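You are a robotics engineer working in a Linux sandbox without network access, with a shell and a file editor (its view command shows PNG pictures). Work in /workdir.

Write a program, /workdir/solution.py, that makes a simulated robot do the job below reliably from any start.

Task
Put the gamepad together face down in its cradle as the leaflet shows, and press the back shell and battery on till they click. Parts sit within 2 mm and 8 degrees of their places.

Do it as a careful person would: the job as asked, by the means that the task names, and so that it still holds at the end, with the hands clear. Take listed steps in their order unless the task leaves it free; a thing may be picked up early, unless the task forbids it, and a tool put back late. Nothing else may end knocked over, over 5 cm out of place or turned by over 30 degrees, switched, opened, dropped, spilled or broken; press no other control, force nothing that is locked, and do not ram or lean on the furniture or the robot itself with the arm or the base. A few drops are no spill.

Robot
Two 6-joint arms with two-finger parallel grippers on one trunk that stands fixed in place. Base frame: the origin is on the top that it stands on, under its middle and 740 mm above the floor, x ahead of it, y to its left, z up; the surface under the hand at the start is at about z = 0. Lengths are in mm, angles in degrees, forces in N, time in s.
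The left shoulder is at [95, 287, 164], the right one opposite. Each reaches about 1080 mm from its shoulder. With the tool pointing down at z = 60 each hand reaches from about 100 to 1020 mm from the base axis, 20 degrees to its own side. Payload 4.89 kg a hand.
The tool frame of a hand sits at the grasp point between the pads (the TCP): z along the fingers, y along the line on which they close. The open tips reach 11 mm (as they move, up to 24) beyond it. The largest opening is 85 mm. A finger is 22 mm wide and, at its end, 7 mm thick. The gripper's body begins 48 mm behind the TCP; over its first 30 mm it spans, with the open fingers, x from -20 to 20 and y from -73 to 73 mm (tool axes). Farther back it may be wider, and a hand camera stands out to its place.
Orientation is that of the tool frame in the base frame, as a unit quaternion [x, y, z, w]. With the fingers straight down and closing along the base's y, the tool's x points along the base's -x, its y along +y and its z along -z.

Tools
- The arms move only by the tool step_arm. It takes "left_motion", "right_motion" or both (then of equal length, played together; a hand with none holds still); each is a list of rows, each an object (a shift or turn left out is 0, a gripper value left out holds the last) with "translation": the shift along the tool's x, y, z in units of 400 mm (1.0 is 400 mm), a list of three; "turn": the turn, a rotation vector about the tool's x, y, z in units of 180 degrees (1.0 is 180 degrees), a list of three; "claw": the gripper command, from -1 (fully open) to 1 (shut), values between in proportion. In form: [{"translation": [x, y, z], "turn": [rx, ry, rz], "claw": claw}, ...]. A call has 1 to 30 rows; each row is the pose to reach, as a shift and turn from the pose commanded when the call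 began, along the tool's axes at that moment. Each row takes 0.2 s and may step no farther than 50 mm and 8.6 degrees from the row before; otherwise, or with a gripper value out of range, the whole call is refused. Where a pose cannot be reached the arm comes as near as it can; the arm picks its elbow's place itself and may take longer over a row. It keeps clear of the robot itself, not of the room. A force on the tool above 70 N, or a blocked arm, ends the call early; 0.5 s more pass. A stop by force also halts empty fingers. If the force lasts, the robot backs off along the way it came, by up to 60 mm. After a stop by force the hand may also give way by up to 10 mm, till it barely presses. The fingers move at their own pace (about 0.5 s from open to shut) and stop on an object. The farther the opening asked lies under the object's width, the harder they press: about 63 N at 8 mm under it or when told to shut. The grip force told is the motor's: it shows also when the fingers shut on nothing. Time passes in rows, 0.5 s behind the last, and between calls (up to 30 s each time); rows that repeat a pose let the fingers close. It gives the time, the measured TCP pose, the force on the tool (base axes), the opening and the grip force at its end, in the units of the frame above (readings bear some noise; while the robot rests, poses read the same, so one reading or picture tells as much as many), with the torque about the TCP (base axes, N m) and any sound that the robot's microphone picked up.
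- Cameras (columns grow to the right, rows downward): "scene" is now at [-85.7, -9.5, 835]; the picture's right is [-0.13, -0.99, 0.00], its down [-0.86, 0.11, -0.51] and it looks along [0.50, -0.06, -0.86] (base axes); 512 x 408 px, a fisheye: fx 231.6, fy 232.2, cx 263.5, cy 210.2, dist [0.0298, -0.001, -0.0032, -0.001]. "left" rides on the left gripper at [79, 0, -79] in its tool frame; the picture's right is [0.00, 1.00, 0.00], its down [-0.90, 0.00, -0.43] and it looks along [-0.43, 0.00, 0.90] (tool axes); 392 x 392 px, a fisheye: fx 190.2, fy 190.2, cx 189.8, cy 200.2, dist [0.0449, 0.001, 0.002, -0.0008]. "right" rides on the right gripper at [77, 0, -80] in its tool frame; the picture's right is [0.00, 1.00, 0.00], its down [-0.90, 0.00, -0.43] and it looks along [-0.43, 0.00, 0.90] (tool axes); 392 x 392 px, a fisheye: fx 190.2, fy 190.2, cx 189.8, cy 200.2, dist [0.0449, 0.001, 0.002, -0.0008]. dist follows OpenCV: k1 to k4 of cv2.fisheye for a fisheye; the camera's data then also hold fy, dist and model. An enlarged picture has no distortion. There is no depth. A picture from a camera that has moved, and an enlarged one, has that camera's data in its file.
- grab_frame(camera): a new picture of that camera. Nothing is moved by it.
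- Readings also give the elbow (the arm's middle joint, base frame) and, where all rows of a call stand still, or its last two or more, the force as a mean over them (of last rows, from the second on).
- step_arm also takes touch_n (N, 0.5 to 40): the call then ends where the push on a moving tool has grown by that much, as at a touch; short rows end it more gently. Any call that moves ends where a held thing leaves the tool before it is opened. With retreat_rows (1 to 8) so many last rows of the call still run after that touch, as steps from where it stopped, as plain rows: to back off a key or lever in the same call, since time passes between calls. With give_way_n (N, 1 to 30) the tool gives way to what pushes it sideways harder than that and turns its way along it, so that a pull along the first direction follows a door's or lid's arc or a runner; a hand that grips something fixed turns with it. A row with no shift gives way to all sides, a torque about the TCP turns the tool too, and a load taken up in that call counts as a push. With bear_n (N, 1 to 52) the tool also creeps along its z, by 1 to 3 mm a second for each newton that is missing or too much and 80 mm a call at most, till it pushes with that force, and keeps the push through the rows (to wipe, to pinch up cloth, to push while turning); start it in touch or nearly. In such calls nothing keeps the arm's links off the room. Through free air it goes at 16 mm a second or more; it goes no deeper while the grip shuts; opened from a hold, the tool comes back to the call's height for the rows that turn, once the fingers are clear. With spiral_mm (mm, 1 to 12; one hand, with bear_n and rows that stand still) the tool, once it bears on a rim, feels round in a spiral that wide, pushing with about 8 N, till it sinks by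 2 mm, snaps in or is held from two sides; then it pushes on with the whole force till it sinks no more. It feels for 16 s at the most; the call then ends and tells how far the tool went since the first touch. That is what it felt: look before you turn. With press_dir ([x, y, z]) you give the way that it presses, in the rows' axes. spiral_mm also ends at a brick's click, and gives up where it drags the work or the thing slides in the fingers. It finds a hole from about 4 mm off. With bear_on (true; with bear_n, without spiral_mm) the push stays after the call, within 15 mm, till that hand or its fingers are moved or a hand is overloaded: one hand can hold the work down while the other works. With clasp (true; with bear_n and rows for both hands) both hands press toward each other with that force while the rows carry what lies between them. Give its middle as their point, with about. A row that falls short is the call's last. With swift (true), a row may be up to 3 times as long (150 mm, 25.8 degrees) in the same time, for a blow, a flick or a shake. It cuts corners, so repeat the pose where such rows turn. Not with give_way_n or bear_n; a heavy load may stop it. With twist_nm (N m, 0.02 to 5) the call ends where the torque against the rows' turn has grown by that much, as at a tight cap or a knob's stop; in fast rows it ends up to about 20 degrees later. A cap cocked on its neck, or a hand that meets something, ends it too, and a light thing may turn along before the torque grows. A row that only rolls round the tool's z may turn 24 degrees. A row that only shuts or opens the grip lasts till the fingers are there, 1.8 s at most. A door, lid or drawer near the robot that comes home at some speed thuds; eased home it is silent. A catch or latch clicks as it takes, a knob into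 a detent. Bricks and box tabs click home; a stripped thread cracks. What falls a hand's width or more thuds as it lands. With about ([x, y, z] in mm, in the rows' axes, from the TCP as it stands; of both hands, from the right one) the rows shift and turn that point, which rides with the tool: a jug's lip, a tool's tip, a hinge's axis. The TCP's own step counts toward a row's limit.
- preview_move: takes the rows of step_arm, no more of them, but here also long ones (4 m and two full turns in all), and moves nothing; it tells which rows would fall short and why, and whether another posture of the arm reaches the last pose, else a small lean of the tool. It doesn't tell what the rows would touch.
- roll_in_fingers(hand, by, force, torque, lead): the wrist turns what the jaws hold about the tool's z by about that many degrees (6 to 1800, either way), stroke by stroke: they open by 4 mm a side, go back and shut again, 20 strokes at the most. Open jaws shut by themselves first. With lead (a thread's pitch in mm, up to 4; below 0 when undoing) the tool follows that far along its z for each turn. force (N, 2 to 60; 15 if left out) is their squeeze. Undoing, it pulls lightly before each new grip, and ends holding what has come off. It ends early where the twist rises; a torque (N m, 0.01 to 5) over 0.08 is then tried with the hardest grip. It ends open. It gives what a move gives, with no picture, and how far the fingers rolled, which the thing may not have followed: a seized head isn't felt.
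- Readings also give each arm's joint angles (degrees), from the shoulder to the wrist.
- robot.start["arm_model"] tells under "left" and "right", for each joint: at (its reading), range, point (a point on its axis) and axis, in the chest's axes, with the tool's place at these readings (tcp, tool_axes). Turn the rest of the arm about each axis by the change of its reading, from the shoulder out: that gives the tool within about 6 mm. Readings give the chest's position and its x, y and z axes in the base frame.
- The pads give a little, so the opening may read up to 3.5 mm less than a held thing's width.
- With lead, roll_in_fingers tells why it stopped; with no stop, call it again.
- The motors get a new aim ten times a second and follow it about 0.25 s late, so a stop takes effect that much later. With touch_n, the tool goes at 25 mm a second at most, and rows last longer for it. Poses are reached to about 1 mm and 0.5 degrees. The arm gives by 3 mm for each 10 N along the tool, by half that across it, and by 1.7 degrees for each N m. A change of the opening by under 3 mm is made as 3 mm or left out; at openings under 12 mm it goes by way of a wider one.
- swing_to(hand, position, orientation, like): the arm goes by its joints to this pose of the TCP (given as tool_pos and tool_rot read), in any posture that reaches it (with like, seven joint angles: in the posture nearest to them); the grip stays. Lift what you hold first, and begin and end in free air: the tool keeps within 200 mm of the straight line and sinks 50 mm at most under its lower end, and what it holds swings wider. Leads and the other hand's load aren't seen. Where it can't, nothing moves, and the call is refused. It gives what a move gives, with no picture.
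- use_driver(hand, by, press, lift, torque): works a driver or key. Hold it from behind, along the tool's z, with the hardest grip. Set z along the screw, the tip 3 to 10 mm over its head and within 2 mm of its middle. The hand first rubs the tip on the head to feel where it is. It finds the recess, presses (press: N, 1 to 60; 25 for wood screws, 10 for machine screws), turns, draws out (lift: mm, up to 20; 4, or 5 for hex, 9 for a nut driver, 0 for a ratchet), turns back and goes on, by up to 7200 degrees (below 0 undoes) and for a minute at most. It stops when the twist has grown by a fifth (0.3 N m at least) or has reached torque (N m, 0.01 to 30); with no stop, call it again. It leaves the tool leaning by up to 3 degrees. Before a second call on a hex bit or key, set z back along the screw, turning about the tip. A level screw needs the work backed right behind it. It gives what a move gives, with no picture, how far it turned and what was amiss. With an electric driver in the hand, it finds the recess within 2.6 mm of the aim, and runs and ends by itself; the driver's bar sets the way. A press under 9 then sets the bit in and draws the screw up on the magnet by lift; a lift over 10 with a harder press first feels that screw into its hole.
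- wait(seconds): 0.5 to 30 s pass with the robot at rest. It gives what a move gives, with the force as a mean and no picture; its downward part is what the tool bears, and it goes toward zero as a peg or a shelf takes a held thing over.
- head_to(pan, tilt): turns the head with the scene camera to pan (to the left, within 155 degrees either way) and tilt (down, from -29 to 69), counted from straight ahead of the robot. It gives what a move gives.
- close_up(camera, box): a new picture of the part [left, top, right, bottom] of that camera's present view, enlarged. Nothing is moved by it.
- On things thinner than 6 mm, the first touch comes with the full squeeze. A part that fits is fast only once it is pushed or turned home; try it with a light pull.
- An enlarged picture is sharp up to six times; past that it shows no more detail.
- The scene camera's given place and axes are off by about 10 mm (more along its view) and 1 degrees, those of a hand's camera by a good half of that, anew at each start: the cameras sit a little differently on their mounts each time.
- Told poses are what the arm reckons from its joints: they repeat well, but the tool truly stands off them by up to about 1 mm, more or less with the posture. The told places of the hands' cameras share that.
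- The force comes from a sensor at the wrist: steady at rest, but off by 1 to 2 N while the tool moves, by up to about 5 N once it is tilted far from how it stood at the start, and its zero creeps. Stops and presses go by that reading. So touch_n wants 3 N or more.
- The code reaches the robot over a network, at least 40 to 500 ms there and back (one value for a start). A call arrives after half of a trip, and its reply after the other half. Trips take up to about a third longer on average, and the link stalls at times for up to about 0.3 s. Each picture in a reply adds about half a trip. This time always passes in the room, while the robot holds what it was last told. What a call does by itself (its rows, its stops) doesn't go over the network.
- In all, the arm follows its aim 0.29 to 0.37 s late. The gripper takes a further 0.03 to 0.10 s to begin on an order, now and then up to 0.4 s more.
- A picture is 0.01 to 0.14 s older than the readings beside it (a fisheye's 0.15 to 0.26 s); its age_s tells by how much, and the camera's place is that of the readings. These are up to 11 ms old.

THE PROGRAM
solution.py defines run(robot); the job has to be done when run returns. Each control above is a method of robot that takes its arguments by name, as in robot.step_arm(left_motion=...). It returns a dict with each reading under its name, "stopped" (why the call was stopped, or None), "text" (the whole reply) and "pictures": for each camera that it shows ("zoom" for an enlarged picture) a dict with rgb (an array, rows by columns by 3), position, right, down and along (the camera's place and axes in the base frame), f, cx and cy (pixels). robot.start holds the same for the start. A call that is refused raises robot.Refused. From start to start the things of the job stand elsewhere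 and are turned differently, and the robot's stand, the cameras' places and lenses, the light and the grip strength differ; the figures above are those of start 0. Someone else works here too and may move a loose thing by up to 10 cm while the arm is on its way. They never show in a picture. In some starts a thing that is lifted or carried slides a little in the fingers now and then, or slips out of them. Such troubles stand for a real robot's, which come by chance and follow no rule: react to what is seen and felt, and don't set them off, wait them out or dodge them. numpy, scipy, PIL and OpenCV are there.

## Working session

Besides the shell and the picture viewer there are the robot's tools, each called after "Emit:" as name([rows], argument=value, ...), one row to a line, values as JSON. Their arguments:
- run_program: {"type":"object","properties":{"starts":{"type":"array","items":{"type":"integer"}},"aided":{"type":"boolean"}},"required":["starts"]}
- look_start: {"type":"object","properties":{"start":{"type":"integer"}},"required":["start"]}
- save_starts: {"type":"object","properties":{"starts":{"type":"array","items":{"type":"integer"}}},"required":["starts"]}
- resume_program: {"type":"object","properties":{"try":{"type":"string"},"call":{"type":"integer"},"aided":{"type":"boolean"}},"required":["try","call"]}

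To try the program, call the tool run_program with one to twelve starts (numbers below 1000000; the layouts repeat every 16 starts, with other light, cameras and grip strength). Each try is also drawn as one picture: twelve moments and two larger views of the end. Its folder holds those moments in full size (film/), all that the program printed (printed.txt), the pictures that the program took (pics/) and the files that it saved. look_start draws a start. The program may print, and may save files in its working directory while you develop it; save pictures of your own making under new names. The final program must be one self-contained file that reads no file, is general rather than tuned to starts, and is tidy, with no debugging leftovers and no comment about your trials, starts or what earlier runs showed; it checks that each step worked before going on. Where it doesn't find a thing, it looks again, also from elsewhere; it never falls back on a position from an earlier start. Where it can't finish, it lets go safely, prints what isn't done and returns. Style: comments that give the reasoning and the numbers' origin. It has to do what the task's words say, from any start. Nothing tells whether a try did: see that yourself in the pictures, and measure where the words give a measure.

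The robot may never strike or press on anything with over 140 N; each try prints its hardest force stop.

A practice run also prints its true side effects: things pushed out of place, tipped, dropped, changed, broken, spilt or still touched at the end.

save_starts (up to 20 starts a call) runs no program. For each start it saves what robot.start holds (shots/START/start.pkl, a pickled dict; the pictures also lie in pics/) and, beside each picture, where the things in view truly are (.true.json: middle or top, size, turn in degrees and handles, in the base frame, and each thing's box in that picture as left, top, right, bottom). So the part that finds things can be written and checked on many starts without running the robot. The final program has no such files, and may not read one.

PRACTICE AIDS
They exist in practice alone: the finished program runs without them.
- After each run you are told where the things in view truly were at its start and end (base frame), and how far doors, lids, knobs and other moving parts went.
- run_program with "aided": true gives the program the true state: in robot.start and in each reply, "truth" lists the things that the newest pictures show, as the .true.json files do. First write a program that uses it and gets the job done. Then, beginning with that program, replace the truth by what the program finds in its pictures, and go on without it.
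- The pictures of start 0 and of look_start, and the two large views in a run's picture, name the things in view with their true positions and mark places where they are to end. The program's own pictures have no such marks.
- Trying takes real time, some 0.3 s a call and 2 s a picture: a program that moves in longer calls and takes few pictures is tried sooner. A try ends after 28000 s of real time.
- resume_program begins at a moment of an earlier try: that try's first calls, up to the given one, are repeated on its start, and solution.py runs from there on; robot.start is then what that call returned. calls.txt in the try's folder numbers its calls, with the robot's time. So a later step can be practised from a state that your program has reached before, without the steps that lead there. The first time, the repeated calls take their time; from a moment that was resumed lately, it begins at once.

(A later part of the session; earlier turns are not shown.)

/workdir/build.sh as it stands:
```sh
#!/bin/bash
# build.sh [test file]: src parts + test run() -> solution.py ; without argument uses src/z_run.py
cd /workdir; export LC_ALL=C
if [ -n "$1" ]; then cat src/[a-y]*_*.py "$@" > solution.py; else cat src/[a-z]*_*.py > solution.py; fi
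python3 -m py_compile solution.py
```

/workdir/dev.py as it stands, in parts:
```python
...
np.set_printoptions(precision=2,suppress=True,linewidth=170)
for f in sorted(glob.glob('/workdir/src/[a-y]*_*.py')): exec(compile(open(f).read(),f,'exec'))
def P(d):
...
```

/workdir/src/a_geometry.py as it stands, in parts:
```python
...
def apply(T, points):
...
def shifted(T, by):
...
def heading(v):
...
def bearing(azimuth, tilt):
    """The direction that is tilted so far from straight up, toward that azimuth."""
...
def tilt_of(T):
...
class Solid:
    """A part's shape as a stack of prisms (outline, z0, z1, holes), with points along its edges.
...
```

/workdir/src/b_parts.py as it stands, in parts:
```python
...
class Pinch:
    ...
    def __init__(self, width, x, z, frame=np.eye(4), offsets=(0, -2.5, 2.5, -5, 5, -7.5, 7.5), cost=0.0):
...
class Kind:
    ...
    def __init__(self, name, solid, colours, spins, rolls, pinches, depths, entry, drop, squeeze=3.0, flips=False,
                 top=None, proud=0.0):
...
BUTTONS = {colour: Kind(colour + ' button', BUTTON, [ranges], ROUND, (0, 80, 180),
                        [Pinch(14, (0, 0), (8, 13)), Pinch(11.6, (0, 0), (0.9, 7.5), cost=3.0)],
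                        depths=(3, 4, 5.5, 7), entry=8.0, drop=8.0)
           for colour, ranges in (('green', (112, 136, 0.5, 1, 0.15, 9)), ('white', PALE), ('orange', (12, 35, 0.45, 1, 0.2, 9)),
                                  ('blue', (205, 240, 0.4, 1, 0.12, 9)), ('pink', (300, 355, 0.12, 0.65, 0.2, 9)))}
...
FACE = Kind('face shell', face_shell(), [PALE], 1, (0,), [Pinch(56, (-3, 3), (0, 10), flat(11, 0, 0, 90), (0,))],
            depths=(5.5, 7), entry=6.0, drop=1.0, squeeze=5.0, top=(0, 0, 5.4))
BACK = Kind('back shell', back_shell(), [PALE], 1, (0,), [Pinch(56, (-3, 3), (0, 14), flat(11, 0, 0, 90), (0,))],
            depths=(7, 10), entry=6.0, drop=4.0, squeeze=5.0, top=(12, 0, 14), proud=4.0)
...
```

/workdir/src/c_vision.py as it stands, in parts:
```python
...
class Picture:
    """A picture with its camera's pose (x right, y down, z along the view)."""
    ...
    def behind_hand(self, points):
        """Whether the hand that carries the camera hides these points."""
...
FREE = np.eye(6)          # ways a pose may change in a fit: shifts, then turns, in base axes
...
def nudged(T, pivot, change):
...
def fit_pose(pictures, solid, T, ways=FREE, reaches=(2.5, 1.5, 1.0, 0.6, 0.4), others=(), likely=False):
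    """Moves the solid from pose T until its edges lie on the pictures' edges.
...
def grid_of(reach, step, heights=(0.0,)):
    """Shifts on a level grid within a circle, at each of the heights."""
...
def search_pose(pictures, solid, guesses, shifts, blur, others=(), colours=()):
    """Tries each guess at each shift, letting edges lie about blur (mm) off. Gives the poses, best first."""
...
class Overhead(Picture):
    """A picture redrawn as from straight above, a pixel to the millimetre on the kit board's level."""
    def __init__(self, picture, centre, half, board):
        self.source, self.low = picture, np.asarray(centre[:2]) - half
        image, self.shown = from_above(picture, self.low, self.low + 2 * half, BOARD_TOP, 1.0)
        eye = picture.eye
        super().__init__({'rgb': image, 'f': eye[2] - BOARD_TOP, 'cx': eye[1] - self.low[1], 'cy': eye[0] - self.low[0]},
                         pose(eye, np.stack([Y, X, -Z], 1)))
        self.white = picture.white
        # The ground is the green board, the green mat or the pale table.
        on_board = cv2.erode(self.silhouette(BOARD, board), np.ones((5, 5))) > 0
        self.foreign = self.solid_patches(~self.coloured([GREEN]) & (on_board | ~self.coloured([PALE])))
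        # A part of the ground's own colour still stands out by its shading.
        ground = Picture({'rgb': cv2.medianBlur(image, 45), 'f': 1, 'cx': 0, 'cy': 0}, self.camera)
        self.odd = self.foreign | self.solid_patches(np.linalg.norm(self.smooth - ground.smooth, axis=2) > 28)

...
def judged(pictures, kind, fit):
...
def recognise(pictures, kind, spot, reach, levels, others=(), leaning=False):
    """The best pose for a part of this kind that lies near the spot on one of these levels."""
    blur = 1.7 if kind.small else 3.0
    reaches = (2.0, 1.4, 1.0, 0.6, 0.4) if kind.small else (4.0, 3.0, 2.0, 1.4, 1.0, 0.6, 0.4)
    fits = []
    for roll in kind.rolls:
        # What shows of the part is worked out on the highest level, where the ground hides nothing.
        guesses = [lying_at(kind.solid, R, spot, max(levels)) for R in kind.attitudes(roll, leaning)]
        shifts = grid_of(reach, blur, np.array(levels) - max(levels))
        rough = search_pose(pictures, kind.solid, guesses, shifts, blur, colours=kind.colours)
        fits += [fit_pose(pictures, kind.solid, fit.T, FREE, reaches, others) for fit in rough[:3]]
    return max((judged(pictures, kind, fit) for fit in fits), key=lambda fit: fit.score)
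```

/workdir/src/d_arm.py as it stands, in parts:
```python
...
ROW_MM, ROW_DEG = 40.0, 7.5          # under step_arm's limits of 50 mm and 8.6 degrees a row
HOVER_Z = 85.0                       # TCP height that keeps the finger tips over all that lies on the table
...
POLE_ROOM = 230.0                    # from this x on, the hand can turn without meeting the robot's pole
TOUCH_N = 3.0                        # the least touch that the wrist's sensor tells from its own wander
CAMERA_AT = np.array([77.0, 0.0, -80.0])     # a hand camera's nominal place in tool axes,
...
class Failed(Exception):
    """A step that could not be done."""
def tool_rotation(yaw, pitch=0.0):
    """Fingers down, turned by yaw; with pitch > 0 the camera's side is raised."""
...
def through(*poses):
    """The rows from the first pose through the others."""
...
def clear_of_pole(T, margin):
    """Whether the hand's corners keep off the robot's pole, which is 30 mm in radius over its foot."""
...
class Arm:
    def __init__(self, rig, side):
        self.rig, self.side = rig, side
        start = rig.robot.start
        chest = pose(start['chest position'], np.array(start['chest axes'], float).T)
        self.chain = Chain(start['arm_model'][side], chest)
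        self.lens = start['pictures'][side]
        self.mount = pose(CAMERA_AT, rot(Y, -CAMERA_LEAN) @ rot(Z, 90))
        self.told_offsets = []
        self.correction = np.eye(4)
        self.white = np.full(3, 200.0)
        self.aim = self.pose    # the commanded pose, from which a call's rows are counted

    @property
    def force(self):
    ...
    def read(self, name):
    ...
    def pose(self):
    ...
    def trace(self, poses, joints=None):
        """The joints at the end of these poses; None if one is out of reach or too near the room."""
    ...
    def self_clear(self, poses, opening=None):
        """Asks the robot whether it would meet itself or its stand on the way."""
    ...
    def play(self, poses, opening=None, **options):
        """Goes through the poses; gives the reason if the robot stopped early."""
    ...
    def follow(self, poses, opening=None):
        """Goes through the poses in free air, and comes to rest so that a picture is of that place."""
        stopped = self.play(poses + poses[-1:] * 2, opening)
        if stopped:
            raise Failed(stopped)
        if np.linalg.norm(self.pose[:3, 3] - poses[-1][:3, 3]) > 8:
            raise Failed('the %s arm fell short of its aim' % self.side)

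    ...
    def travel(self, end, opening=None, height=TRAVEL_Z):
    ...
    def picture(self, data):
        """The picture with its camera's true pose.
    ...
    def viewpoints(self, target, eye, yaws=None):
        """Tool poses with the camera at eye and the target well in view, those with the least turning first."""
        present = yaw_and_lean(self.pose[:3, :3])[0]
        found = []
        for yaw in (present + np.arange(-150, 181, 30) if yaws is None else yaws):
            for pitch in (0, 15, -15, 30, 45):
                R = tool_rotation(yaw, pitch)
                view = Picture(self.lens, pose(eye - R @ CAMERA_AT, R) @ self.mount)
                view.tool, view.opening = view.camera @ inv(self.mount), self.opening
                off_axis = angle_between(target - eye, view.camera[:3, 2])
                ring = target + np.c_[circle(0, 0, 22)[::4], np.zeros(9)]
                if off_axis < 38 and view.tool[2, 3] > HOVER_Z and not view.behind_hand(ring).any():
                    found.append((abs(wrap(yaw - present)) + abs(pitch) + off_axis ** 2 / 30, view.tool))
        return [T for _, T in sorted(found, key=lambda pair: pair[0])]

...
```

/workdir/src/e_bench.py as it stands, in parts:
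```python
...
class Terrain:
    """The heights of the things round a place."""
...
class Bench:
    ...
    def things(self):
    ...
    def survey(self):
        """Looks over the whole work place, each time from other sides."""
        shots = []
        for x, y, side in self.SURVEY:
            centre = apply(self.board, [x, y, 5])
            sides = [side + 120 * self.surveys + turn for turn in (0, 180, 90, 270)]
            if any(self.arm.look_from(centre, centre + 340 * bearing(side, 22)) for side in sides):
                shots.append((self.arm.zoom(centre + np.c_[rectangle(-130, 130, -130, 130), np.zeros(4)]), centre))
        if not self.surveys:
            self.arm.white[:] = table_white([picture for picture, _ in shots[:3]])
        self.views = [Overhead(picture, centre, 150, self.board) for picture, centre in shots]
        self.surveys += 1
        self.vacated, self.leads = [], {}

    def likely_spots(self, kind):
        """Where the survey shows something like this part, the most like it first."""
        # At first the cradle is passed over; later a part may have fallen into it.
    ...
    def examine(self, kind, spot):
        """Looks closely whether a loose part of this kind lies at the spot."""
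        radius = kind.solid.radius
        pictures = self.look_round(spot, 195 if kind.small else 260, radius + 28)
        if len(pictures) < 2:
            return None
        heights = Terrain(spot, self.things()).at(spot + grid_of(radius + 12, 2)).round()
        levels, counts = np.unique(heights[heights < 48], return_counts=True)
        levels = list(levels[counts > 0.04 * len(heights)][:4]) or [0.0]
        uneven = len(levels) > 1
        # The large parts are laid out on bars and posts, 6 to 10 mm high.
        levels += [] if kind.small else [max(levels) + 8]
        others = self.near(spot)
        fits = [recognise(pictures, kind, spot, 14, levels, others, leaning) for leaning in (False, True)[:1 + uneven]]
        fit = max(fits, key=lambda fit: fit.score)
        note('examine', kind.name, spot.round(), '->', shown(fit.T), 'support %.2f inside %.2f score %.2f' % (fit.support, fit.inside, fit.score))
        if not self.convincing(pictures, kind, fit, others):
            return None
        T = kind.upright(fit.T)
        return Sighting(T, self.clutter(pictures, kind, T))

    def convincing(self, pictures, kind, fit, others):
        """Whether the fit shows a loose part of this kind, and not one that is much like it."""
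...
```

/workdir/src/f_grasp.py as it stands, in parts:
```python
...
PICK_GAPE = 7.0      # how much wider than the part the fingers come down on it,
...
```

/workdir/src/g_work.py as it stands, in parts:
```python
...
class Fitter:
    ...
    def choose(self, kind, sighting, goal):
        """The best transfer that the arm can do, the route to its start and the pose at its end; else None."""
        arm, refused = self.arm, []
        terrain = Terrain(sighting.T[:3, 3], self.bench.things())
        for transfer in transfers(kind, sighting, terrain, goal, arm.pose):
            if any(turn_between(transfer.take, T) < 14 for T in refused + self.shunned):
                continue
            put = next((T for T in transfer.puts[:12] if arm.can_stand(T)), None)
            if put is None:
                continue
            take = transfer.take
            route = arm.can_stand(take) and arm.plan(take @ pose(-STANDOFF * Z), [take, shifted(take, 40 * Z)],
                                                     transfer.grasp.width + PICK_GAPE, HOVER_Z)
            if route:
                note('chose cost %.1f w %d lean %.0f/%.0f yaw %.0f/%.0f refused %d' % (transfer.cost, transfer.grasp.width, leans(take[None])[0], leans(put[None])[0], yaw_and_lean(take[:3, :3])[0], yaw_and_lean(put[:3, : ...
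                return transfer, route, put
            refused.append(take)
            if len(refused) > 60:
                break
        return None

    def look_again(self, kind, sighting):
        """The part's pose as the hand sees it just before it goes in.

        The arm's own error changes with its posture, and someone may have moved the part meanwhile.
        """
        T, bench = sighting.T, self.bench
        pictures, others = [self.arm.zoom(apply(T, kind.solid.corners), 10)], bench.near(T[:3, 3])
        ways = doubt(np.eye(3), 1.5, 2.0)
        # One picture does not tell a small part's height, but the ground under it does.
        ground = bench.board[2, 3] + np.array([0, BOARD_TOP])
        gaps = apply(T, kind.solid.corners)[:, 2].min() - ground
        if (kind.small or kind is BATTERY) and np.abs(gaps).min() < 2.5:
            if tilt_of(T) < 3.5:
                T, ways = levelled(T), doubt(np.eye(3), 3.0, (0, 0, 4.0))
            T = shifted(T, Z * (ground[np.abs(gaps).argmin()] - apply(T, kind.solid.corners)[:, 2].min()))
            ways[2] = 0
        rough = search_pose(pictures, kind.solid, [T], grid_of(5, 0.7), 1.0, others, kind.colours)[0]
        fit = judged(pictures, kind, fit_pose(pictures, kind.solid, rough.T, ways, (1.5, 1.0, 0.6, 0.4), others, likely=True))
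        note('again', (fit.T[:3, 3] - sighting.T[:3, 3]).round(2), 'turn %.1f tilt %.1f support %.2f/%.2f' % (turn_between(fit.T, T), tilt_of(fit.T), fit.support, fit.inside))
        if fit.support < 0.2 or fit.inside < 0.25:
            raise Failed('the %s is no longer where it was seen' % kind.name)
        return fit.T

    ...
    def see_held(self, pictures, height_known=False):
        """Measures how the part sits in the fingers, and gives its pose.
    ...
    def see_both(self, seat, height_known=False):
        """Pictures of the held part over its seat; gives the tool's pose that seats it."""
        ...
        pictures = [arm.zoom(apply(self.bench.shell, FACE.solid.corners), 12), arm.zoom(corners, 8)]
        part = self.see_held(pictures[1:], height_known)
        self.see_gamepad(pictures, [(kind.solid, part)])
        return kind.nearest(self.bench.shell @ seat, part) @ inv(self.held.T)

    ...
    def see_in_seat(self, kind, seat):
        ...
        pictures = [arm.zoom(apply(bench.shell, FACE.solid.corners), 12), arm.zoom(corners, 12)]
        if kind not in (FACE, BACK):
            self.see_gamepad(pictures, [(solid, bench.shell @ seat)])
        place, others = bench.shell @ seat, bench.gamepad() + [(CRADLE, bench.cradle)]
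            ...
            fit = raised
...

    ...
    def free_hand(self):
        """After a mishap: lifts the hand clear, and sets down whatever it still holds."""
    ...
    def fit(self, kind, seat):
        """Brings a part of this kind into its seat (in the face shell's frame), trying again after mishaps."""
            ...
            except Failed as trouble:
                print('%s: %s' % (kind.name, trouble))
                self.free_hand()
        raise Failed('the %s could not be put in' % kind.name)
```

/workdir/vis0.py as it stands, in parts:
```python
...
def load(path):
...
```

View /workdir/runs/024_start7/film.png

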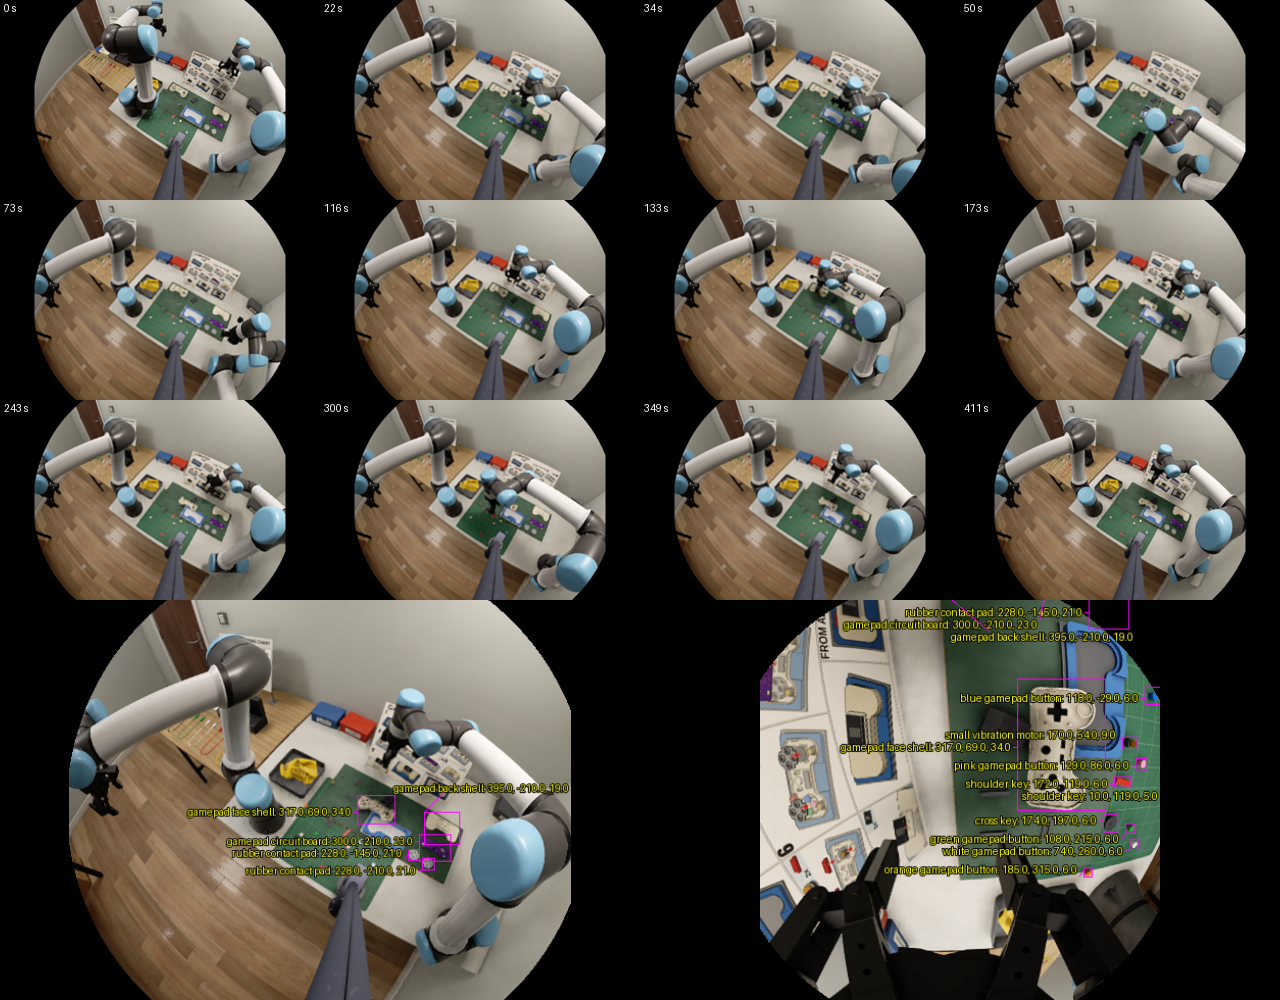

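```bash
cd /workdir && df -h . | tail -1; du -sh runs; ls runs/024_start8/pics | grep png | head -30 | tr '\n' ' '; head -150 runs/024_start8/calls.txt | cut -c1-100 | awk '{print $1,$2,$3,$4}' | tr '\n' ';' | head -c 3000; python3 lastpics.py 24:8 33 42 46 49 56 62 70 80
```

```text
/dev/vda        252G  2.0G   80G   3% /
540M	runs
000_left.png 000_right.png 000_scene.png 007_right.png 008_zoom.png 012_zoom.png 015_zoom.png 019_zoom.png 022_zoom.png 026_zoom.png 029_zoom.png 033_zoom.png 041_zoom.png 045_zoom.png 054_zoom.png 061_zoom.png 064_zoom.png 068_zoom.png 1189_zoom.png 1944_zoom.png 2698_zoom.png 3477_zoom.png 4216_zoom.png 4965_zoom.png 1 0.1 s preview_move;2 4.8 s step_arm;3 8.4 s step_arm;4 8.5 s preview_move;5 10.8 s step_arm;6 10.8 s grab_frame;7 11.1 s close_up;8 11.5 s preview_move;9 13.5 s step_arm;10 13.6 s close_up;11 13.8 s preview_move;12 15.9 s step_arm;13 15.9 s close_up;14 16.2 s preview_move;15 19.0 s step_arm;16 19.1 s close_up;17 19.4 s preview_move;18 23.6 s step_arm;19 23.7 s close_up;20 24.0 s preview_move;21 26.6 s step_arm;22 26.7 s close_up;23 26.9 s preview_move;24 29.8 s step_arm;25 29.8 s close_up;26 30.1 s preview_move;27 31.9 s step_arm;28 32.0 s close_up;29 32.3 s preview_move;30 34.3 s step_arm;31 37.9 s step_arm;32 39.2 s step_arm;33 39.7 s preview_move;34 42.0 s step_arm;35 42.0 s close_up;36 42.1 s preview_move;37 44.0 s step_arm;38 44.0 s close_up;39 44.2 s preview_move;40 44.3 s preview_move;41 44.5 s preview_move;42 44.6 s preview_move;43 44.8 s preview_move;44 44.9 s preview_move;45 45.0 s preview_move;46 48.1 s step_arm;47 48.1 s close_up;48 48.2 s preview_move;49 48.4 s preview_move;50 48.5 s preview_move;51 48.6 s preview_move;52 51.9 s step_arm;53 51.9 s close_up;54 52.0 s preview_move;55 53.7 s step_arm;56 53.8 s close_up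;57 54.7 s preview_move;58 60.2 s step_arm;59 60.2 s close_up;60 72.2 s preview_move;61 72.3 s preview_move;62 72.6 s preview_move;63 72.8 s preview_move;64 73.0 s preview_move;65 73.2 s preview_move;66 73.3 s preview_move;67 73.5 s preview_move;68 73.7 s preview_move;69 73.9 s preview_move;70 74.1 s preview_move;71 74.3 s preview_move;72 74.4 s preview_move;73 74.6 s preview_move;74 74.8 s preview_move;75 74.9 s preview_move;76 75.2 s preview_move;77 75.4 s preview_move;78 75.6 s preview_move;79 75.8 s preview_move;80 76.0 s preview_move;81 76.2 s preview_move;82 76.4 s preview_move;83 76.7 s preview_move;84 76.9 s preview_move;85 77.0 s preview_move;86 77.2 s preview_move;87 77.3 s preview_move;88 77.6 s preview_move;89 77.8 s preview_move;90 77.9 s preview_move;91 78.2 s preview_move;92 78.4 s preview_move;93 78.5 s preview_move;94 78.8 s preview_move;95 79.0 s preview_move;96 79.1 s preview_move;97 79.3 s preview_move;98 79.5 s preview_move;99 79.7 s preview_move;100 79.9 s preview_move;101 80.1 s preview_move;102 80.2 s preview_move;103 80.4 s preview_move;104 80.6 s preview_move;105 80.8 s preview_move;106 81.0 s preview_move;107 81.2 s preview_move;108 81.4 s preview_move;109 81.6 s preview_move;110 81.9 s preview_move;111 82.0 s preview_move;112 82.2 s preview_move;113 82.5 s preview_move;114 82.6 s preview_move;115 82.8 s preview_move;116 83.0 s preview_move;117 83.1 s preview_move;118 83.3 s preview_move;119 83.6 s preview_move;120 83.7 s preview_move;121 84.0 s preview_move;122 84.2 s preview_move;123 84.3 s preview_move;124 84.6 s preview_move;125 84.8 s preview_move;126 85.0 s preview_move;127 85.2 s preview_move;128 85.4 s preview_move;129 85.5 s preview_move;130 85.7 s preview_move;131 85.9 s preview_move;132 86.1 s preview_move;133 86.3 s preview_move;134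 86.8 s preview_move;135 87.0 s preview_move;136 87
```

View /workdir/v/l.png

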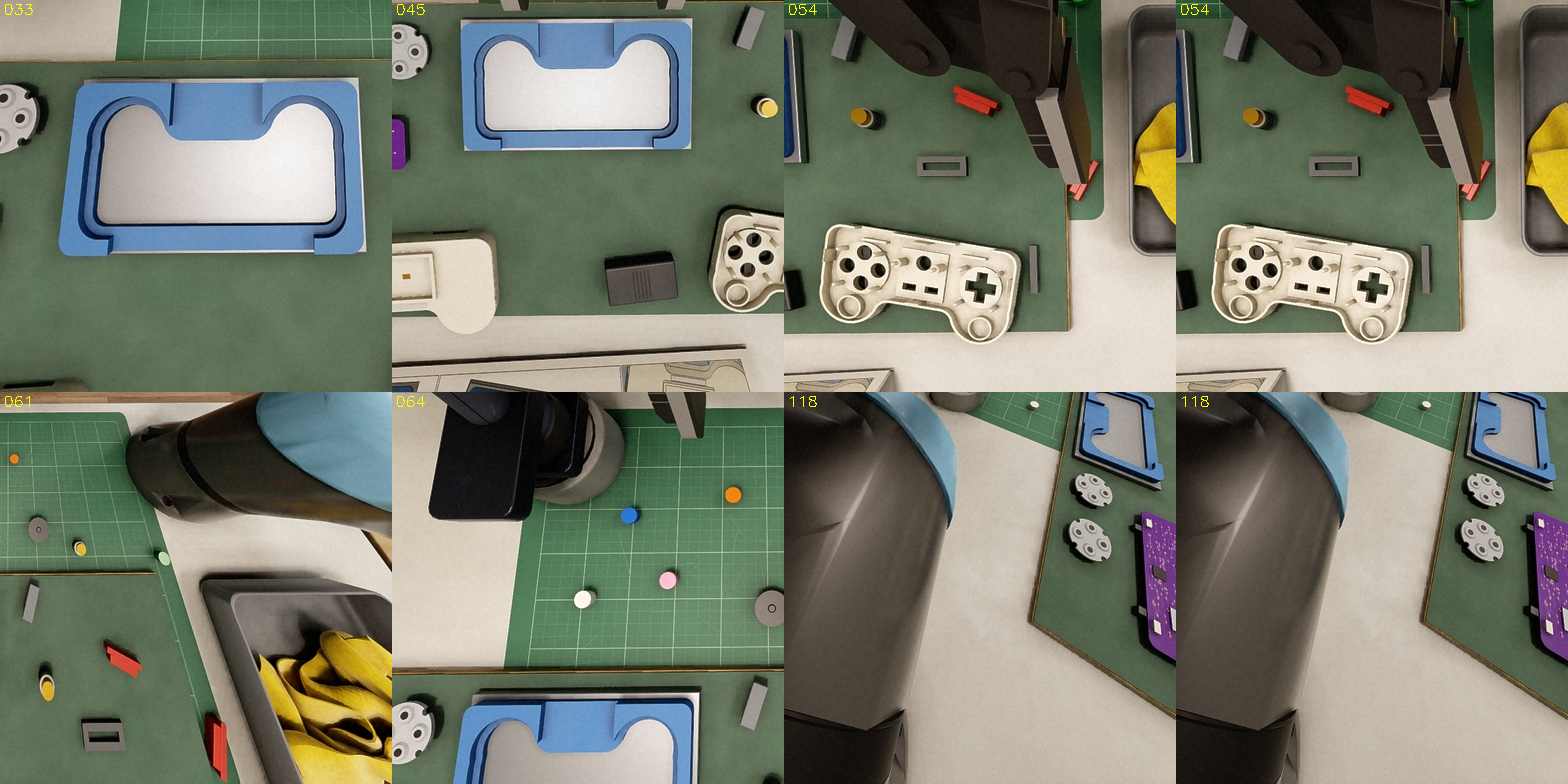

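```bash
cd /workdir && sed -n 54,63p runs/024_start8/calls.txt | cut -c1-400; ls runs/024_start8; cat runs/024_start8/pics/068_zoom.json | head -c 900; cat > solution.py <<'EOF'
def run(robot):
    s=robot.start
    print(sorted(s.keys()))
    print(s['text'][:1500])
    for t in ([0,0,-0.05],[0,0,0],[0.05,0,0],[-0.05,0,0],[0,0.05,0],[0,-0.05,0],[0,0,-0.3]):
        r=robot.preview_move(right_motion=[{'translation':t}])
        print(t, r['text'][:400])
EOF
```

```text
54 52.0 s preview_move
55 53.7 s step_arm
56 53.8 s close_up
57 54.7 s preview_move
58 60.2 s step_arm
59 60.2 s close_up
60 72.2 s preview_move
61 72.3 s preview_move
62 72.6 s preview_move
63 72.8 s preview_move
calls.txt
film
film.png
pics
printed.txt
solution.py
{"position": [96.2, -307.7, 318.4], "right": [-0.8659, -0.5001, -0.003], "down": [-0.3825, 0.6582, 0.6485], "along": [-0.3223, 0.5628, -0.7612], "f": 232.0, "cx": 255.8, "cy": 378.2, "age_s": 0.183}
```

Emit:
resume_program(try="024_start8", call=58)

```text
start 8: the program ran to its end; ended at 60 s after 7 calls; force stops 0; side effects: none; picture: runs/025_start8/film.png
truly, at the start (base frame, mm): gamepad face shell middle [406.0, 223.0, 26.0], turned 80.0 degrees; cross key middle [141.0, 188.0, 6.0], turned 174.0 degrees; green gamepad button middle [174.0, 353.0, 6.0], turned -88.0 degrees; menu key strip middle [212.0, 173.0, 16.0], turned 160.0 degrees; shoulder key middle [320.0, 354.0, 5.0], turned 151.0 degrees; shoulder key middle [260.0, 271.0, 15.0], turned -112.0 degrees; small vibration motor middle [273.0, 186.0, 19.0], turned 151.0 degrees; small vibration motor middle [163.0, 243.0, 9.0], turned -174.0 degrees; rubber contact pad middle [228.0, -95.0, 21.0], turned -90.0 degrees; rubber contact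 pad middle [228.0, -160.0, 21.0], turned -90.0 degrees; gamepad circuit board middle [300.0, -160.0, 23.0], turned -90.0 degrees; gamepad back shell middle [417.0, -103.0, 19.0], turned 93.0 degrees; clip-on battery middle [413.0, 90.0, 17.0], turned 97.0 degrees; gamepad leaflet middle [589.0, -22.0, 133.0], turned -87.0 degrees; springs case middle [660.0, 560.0, 32.0], turned -87.0 degrees; fuses case middle [667.0, 392.0, 32.0], turned -92.0 degrees
truly, at the end (base frame, mm): gamepad face shell middle [406.0, 223.0, 26.0], turned 80.0 degrees; cross key middle [141.0, 188.0, 6.0], turned 174.0 degrees; white gamepad button middle [133.0, 28.0, 6.0], turned -53.0 degrees; menu key strip middle [212.0, 173.0, 16.0], turned 160.0 degrees; shoulder key middle [320.0, 354.0, 5.0], turned 151.0 degrees; shoulder key middle [260.0, 271.0, 15.0], turned -112.0 degrees; small vibration motor middle [273.0, 186.0, 19.0], turned 151.0 degrees; small vibration motor middle [163.0, 243.0, 9.0], turned -174.0 degrees; rubber contact pad middle [228.0, -95.0, 21.0], turned -90.0 degrees; rubber contact pad middle [228.0, -160.0, 21.0], turned -90.0 degrees; gamepad circuit board middle [300.0, -160.0, 23.0], turned -90.0 degrees; gamepad back shell middle [417.0, -103.0, 19.0], turned 93.0 degrees; clip-on battery middle [413.0, 90.0, 17.0], turned 97.0 degrees; gamepad cradle middle [255.0, 40.0, 20.0], turned -90.0 degrees
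['arm_model', 'chest axes', 'chest position', 'head pan, tilt', 'left_elbow', 'left_force', 'left_ft_torque', 'left_grip_force', 'left_grip_width', 'left_joint angles', 'left_mean force', 'left_tool_pos', 'left_tool_rot', 'pictures', "right joints allow a turn about the tool's z of", 'right_elbow', 'right_force', 'right_ft_torque', 'right_grip_force', 'right_grip_width', 'right_joint angles', 'right_mean force', 'right_tool_pos', 'right_tool_rot', 'stopped', 't', 'text']
t: 60.2
left_tool_pos: [-246.4, 677.4, 399.8]
left_tool_rot: [0.94, -0.341, -0.002, -0.001]
left_force: [0.6, 0.3, -0.3]
left_mean force: [0.61, 0.17, -0.34]
left_ft_torque: [-0.01, 0.1, 0.01]
left_grip_width: 85.1
left_grip_force: 0.1
left_joint angles: [-159.6, -15.0, 0.0, 95.2, 80.4, 90.0, -19.5]
left_elbow: [165.9, 388.0, 575.1]
right_tool_pos: [47.2, -224.8, 261.7]
right_tool_rot: [0.858, -0.496, -0.112, -0.067]
right_force: [-0.6, 0.5, 0.8]
right_mean force: [-1.15, 0.59, 0.42]
right_ft_torque: [-0.08, -0.08, -0.05]
right_grip_width: 40.0
right_grip_force: 0.1
right_joint angles: [11.6, -69.2, 0.0, 130.4, 56.5, 75.7, -109.0]
right_elbow: [-331.0, -493.1, 314.9]
right joints allow a turn about the tool's z of: [70.0, 0.0]
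chest position: [-0.0, 0.1, 163.9]
chest axes: [[1.0, 0.0, 0.0], [0.0, 1.0, 0.0], [0.0, 0.0, 1.0]]
head pan, tilt: [11.3, 68.8]
[0, 0, -0.05] every row is in reach
[0, 0, 0] every row is in reach
[0.05, 0, 0] right hand would fall short: row 1 (row 1: the arm would meet the robot's body; short by 20.0 mm and 0.0 degrees; no clear posture reaches the last pose from here; it does with the tool turned by [-4.0, -14.0, -3.0] degrees about the base axes)
[-0.05, 0, 0] every row is in reach
[0, 0.05, 0] right hand would fall short: row 1 (row 1: the arm would meet the robot's body; short by 20.0 mm and 0.0 degrees; no clear posture reaches the last pose from here; it does with the tool turned by [-4.0, -14.0, -3.0] degrees about the base axes)
[0, -0.05, 0] every row is in reach
[0, 0, -0.3] right hand would fall short: row 1 (row 1: the arm can't take that pose from this posture; short by 71.0 mm and 0.0 degrees; no clear posture reaches the last pose from here; it does with the tool turned by [-4.0, -14.0, -3.0] degrees about the base axes)
```

```bash
cd /workdir && cat > src/aa_debug.py <<'EOF'


import time as _time, pickle as _pickle, hashlib as _hashlib
_T0 = _time.time()
def note(*a): print('[%4d]' % (_time.time() - _T0), *a, flush=True)
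def shown(T): return '%s y%.1f t%.1f' % (np.round(T[:3, 3], 2).tolist(), heading(T[:3, 0]), tilt_of(T))
def _names():
    g = globals()
    names = {id(v): k for k, v in g.items() if isinstance(v, (type, Solid, Kind)) and getattr(v, '__module__', None) == Solid.__module__}
    names.update({id(v.solid): k + '.solid' for k, v in g.items() if isinstance(v, Kind)})
    names.update({id(v): 'BUTTONS[%r]' % k for k, v in BUTTONS.items()})
    names.update({id(v): 'Bench.' + k for k, v in vars(Bench).items() if isinstance(v, Solid)})
    return names
class _Keeper(_pickle.Pickler):
    def persistent_id(self, o):
        if id(o) in self.names: return ('name', self.names[id(o)])
        if isinstance(o, Rig): return ('name', 'None')
        if isinstance(o, Overhead): return ('over', o.source, o.low, len(o.rgb))
        if isinstance(o, Picture): return ('pic', _hashlib.md5(o.rgb.tobytes()).hexdigest(), o.camera, o.f, o.centre, o.dist, o.tool, o.opening, o.white)
        if isinstance(o, dict) and 'rgb' in o: return ('name', 'None')
_KEPT = [0]
def keep(tag, *things):
    _KEPT[0] += 1
    with open('k%03d_%s.pkl' % (_KEPT[0], tag), 'wb') as f:
        k = _Keeper(f); k.names = _names(); k.dump(things)
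    print('       kept', _KEPT[0], tag) if False else None
EOF
cat >> dev.py <<'EOF'
import hashlib,os
_IDX={}
def rundir(r):
    r=str(r); a=r.split(':'); return glob.glob('/workdir/runs/%03d_*%s'%(int(a[0]),'start'+a[1] if len(a)>1 else ''))[0]
def pic_index(d):
    if d not in _IDX:
        f=d+'/index.pkl'
        if not os.path.exists(f): pickle.dump({hashlib.md5(np.ascontiguousarray(cv2.imread(p)[...,::-1]).tobytes()).hexdigest():p for p in glob.glob(d+'/pics/*.png')},open(f,'wb'))
        _IDX[d]=pickle.load(open(f,'rb'))
    return _IDX[d]
def K(run,n):
    """load kept things number n of run ('26:7')"""
    d=rundir(run); f=glob.glob(d+'/k%03d_*.pkl'%n)[0]; overs=[]
    class L(pickle.Unpickler):
        def persistent_load(self,p):
            if p[0]=='name': return eval(p[1],globals())
            if p[0]=='over':
                o=Overhead.__new__(Overhead); overs.append((o,p)); return o
            _,h,cam,f,c,dist,tool,opening,white=p
            q=Picture(dict(rgb=cv2.imread(pic_index(d)[h])[...,::-1],f=f[0],fy=f[1],cx=c[0],cy=c[1],dist=dist,model='fisheye' if dist is not None else ''),cam)
            q.tool,q.opening,q.white=tool,opening,white; q.file=pic_index(d)[h][-13:]; return q
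    t=L(open(f,'rb')).load()
    b=next((x for x in t if isinstance(x,Bench)),None) or next((x.bench for x in t if isinstance(x,Fitter)),None)
    for o,p in overs: o.__init__(p[1],p[2]+p[3]/2,p[3]//2,b.board)
    return t
def kept(run): print(' '.join(os.path.basename(f)[1:-4] for f in sorted(glob.glob(rundir(run)+'/k*.pkl'))))
EOF
grep -n "zoom" runs/024_start9/calls.txt | head -0; ls runs/024_start9/pics/*.png | tail -5; python3 lastpics.py 24:9 -4 -3 -2 -1; cp v/l.png v/l9.png; python3 lastpics.py 24:7 -6 -5 -4; python3 - <<'EOF'
import cv2,numpy as np
a=cv2.imread('/workdir/v/l9.png');b=cv2.imread('/workdir/v/l.png');b=np.pad(b,((0,0),(0,392),(0,0)))
cv2.imwrite('/workdir/v/l.png',np.vstack([a,b]))
EOF
```

```text
runs/024_start9/pics/259_zoom.png
runs/024_start9/pics/263_zoom.png
runs/024_start9/pics/266_zoom.png
runs/024_start9/pics/269_zoom.png
runs/024_start9/pics/274_zoom.png
```

View /workdir/v/l.png

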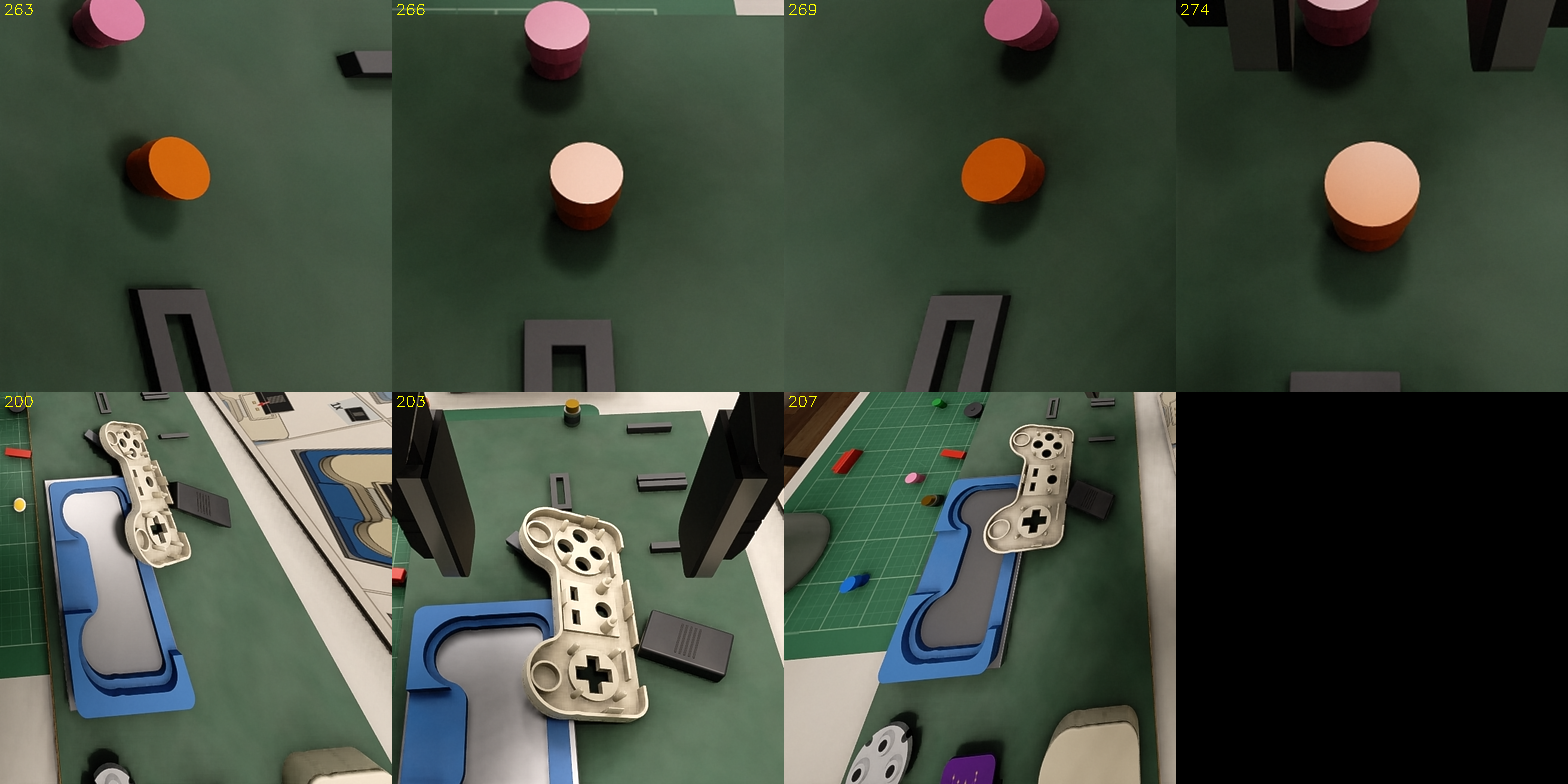

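```bash
cd /workdir && python3 - <<'EOF'
import re
def sub(f,a,b,n=1):
    s=open(f).read(); assert s.count(a)>=1,(f,a); open(f,'w').write(s.replace(a,b) if n==0 else s.replace(a,b,n))
# overhead: whole-number bounds
sub('src/c_vision.py',"self.source, self.low = picture, np.asarray(centre[:2]) - half","self.source, self.low = picture, np.round(centre[:2]) - half")
# recognise refinement
sub('src/c_vision.py',"""    return max((judged(pictures, kind, fit) for fit in fits), key=lambda fit: fit.score)""",
"""    best = max((judged(pictures, kind, fit) for fit in fits), key=lambda fit: fit.score)
    # A part that has fallen onto others may lean farther than any of the guesses.
    for _ in range(3 * (leaning and best.support < 0.5)):
        middle = apply(best.T, kind.solid.middle)
        guesses = [nudged(best.T, middle, np.r_[0, 0, 0, lean * bearing(azimuth, 90)])
                   for lean in (7, 15) for azimuth in range(0, 360, 45)]
        rough = search_pose(pictures, kind.solid, guesses, grid_of(2 * blur, blur, blur * np.arange(-2, 4)), blur, colours=kind.colours)
        fits = [judged(pictures, kind, fit_pose(pictures, kind.solid, fit.T, FREE, reaches, others)) for fit in rough[:3]]
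        before, best = best, max([best] + fits, key=lambda fit: fit.score)
        if best.score < before.score + 0.02:
            break
    return best""")
# retrace
sub('src/d_arm.py',"""        self.aim = self.pose    # the commanded pose, from which a call's rows are counted
""","""        self.aim = self.pose    # the commanded pose, from which a call's rows are counted
        self.way_back = []
""")
sub('src/d_arm.py',"""        stopped = self.play(poses + poses[-1:] * 2, opening)
        if stopped:""","""        self.way_back = poses[-2::-1] + [self.aim]
        stopped = self.play(poses + poses[-1:] * 2, opening)
        if stopped:""")
sub('src/d_arm.py',"""                if off_axis < 38 and view.tool[2, 3] > HOVER_Z and not view.behind_hand(ring).any():""",
"""                roomy = view.tool[2, 3] > HOVER_Z and np.linalg.norm((view.tool[:3, 3] - self.chain.base)[:2]) > FOOT_ROOM
                if off_axis < 38 and roomy and not view.behind_hand(ring).any():""")
sub('src/d_arm.py',"""TOUCH_N = 3.0 ""","""FOOT_ROOM = 250.0                    # nearer to the arm's foot, the raised hand gets caught beside its shoulder
TOUCH_N = 3.0 """)
sub('src/g_work.py',"""        if fit.support < 0.2 or fit.inside < 0.25:
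""","""        keep('again', bench, pictures, kind, sighting.T, fit.T)
        # Glare may wash the colour out of a single picture.
        if fit.support < (0.2 if fit.inside > 0.25 else 0.4):
""")
sub('src/e_bench.py',"""        if not self.convincing(pictures, kind, fit, others):""","""        keep('examine', self, pictures, kind, spot, fit.T)
        if not self.convincing(pictures, kind, fit, others):""")
sub('src/e_bench.py',"""        self.vacated, self.leads = [], {}

    def likely""","""        self.vacated, self.leads = [], {}
        keep('survey', self)

    def likely""")
sub('src/g_work.py',"""        part = self.see_held(pictures[1:], height_known)
""","""        keep('both', self, pictures, seat, arm.pose)
        part = self.see_held(pictures[1:], height_known)
""")
sub('src/g_work.py',"""        if kind not in (FACE, BACK):
            self.see_gamepad""","""        keep('seat', self, pictures, kind, seat)
        if kind not in (FACE, BACK):
            self.see_gamepad""")
sub('src/g_work.py',"""        terrain = Terrain(sighting.T[:3, 3], self.bench.things())
        for transfer in""","""        terrain = Terrain(sighting.T[:3, 3], self.bench.things())
        keep('choose', self, kind, sighting, goal.poses, arm.pose, arm.joints)
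        for transfer in""")
sub('src/g_work.py',"""                print('%s: %s' % (kind.name, trouble))
                self.free_hand()""","""                print('%s: %s' % (kind.name, trouble))
                if 'not to be found' in str(trouble):
                    raise
                self.free_hand()""")
EOF
cat >> t_run.py <<'EOF'
    import resource
    note('DONE', rig.reading['t'], resource.getrusage(0))
    rig.right.travel(pose((300, -200, 250), tool_rotation(0)), 85)
EOF
grep -n "way_back" src/*.py; ./build.sh t_run.py
```

```text
src/d_arm.py:120:        self.way_back = []
src/d_arm.py:259:        self.way_back = poses[-2::-1] + [self.aim]
```

```bash
cd /workdir && cat > ed.py <<'EOF'
def sub(f,a,b,n=1):
    f='/workdir/src/'+f+'.py'; s=open(f).read(); assert s.count(a)>=1,(f,a); open(f,'w').write(s.replace(a,b) if n==0 else s.replace(a,b,n))
EOF
python3 - <<'EOF'
from ed import sub
sub('d_arm',"""        self.way_back = poses[-2::-1] + [self.aim]
""","")
sub('d_arm',"""        onward = through(end, *then)
        previews = 0
        for route in self.routes(self.pose, end, height):
            if all(clear_of_pole(T, 0) for T in route) and self.trace(route + onward) is not None:
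                if self.self_clear(route + onward, opening):
                    return route
                previews += 1
                if previews == 3:
                    break
        return None
""","""        onward = through(end, *then)
        # Where the arm would meet the robot's body, it may first go back the way that it came.
        back = [shifted(T, Z * max(0, height - T[2, 3])) for T in [self.pose] + self.came_by[::-1]]
        for lead in ([self.pose], [self.pose] + back):
            routes = (through(*lead) + route for route in self.routes(lead[-1], end, height))
            routes = (route for route in routes if all(map(clear_of_pole, route)) and self.trace(route + onward) is not None)
            route = None
            for route in itertools.islice(routes, 3 if len(lead) == 1 else 1):
                if self.self_clear(route + onward, opening):
                    return route
            if route is None:
                break
        return None
""")
sub('d_arm',"self.way_back = []","self.came_by = []")
sub('d_arm',"def clear_of_pole(T, margin):","def clear_of_pole(T):")
sub('d_arm',"> 45 + margin","> 45")
sub('d_arm',"""    def move(self, end, opening=None, step=ROW_MM):""","""    def go(self, route, opening=None):
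        self.came_by = route[-25:]
        self.follow(route, opening)

    def move(self, end, opening=None, step=ROW_MM):""")
sub('d_arm',"""            raise Failed('no way for the %s arm' % self.side)
        self.follow(route, opening)""","""            raise Failed('no way for the %s arm' % self.side)
        self.go(route, opening)""")
sub('d_arm',"self.follow(route, 0)","self.go(route, 0)")
sub('d_arm',"                    self.follow(route)\n","                    self.go(route)\n")
sub('g_work',"arm.follow(route, width + PICK_GAPE)","arm.go(route, width + PICK_GAPE)")
EOF
grep -n clear_of_pole src/*.py; ./build.sh t_run.py; free -m
```

```text
src/d_arm.py:48:def clear_of_pole(T):
src/d_arm.py:208:            routes = (route for route in routes if all(map(clear_of_pole, route)) and self.trace(route + onward) is not None)
               total        used        free      shared  buff/cache   available
Mem:            3984         291        3748          13         137        3693
Swap:              0           0           0
```

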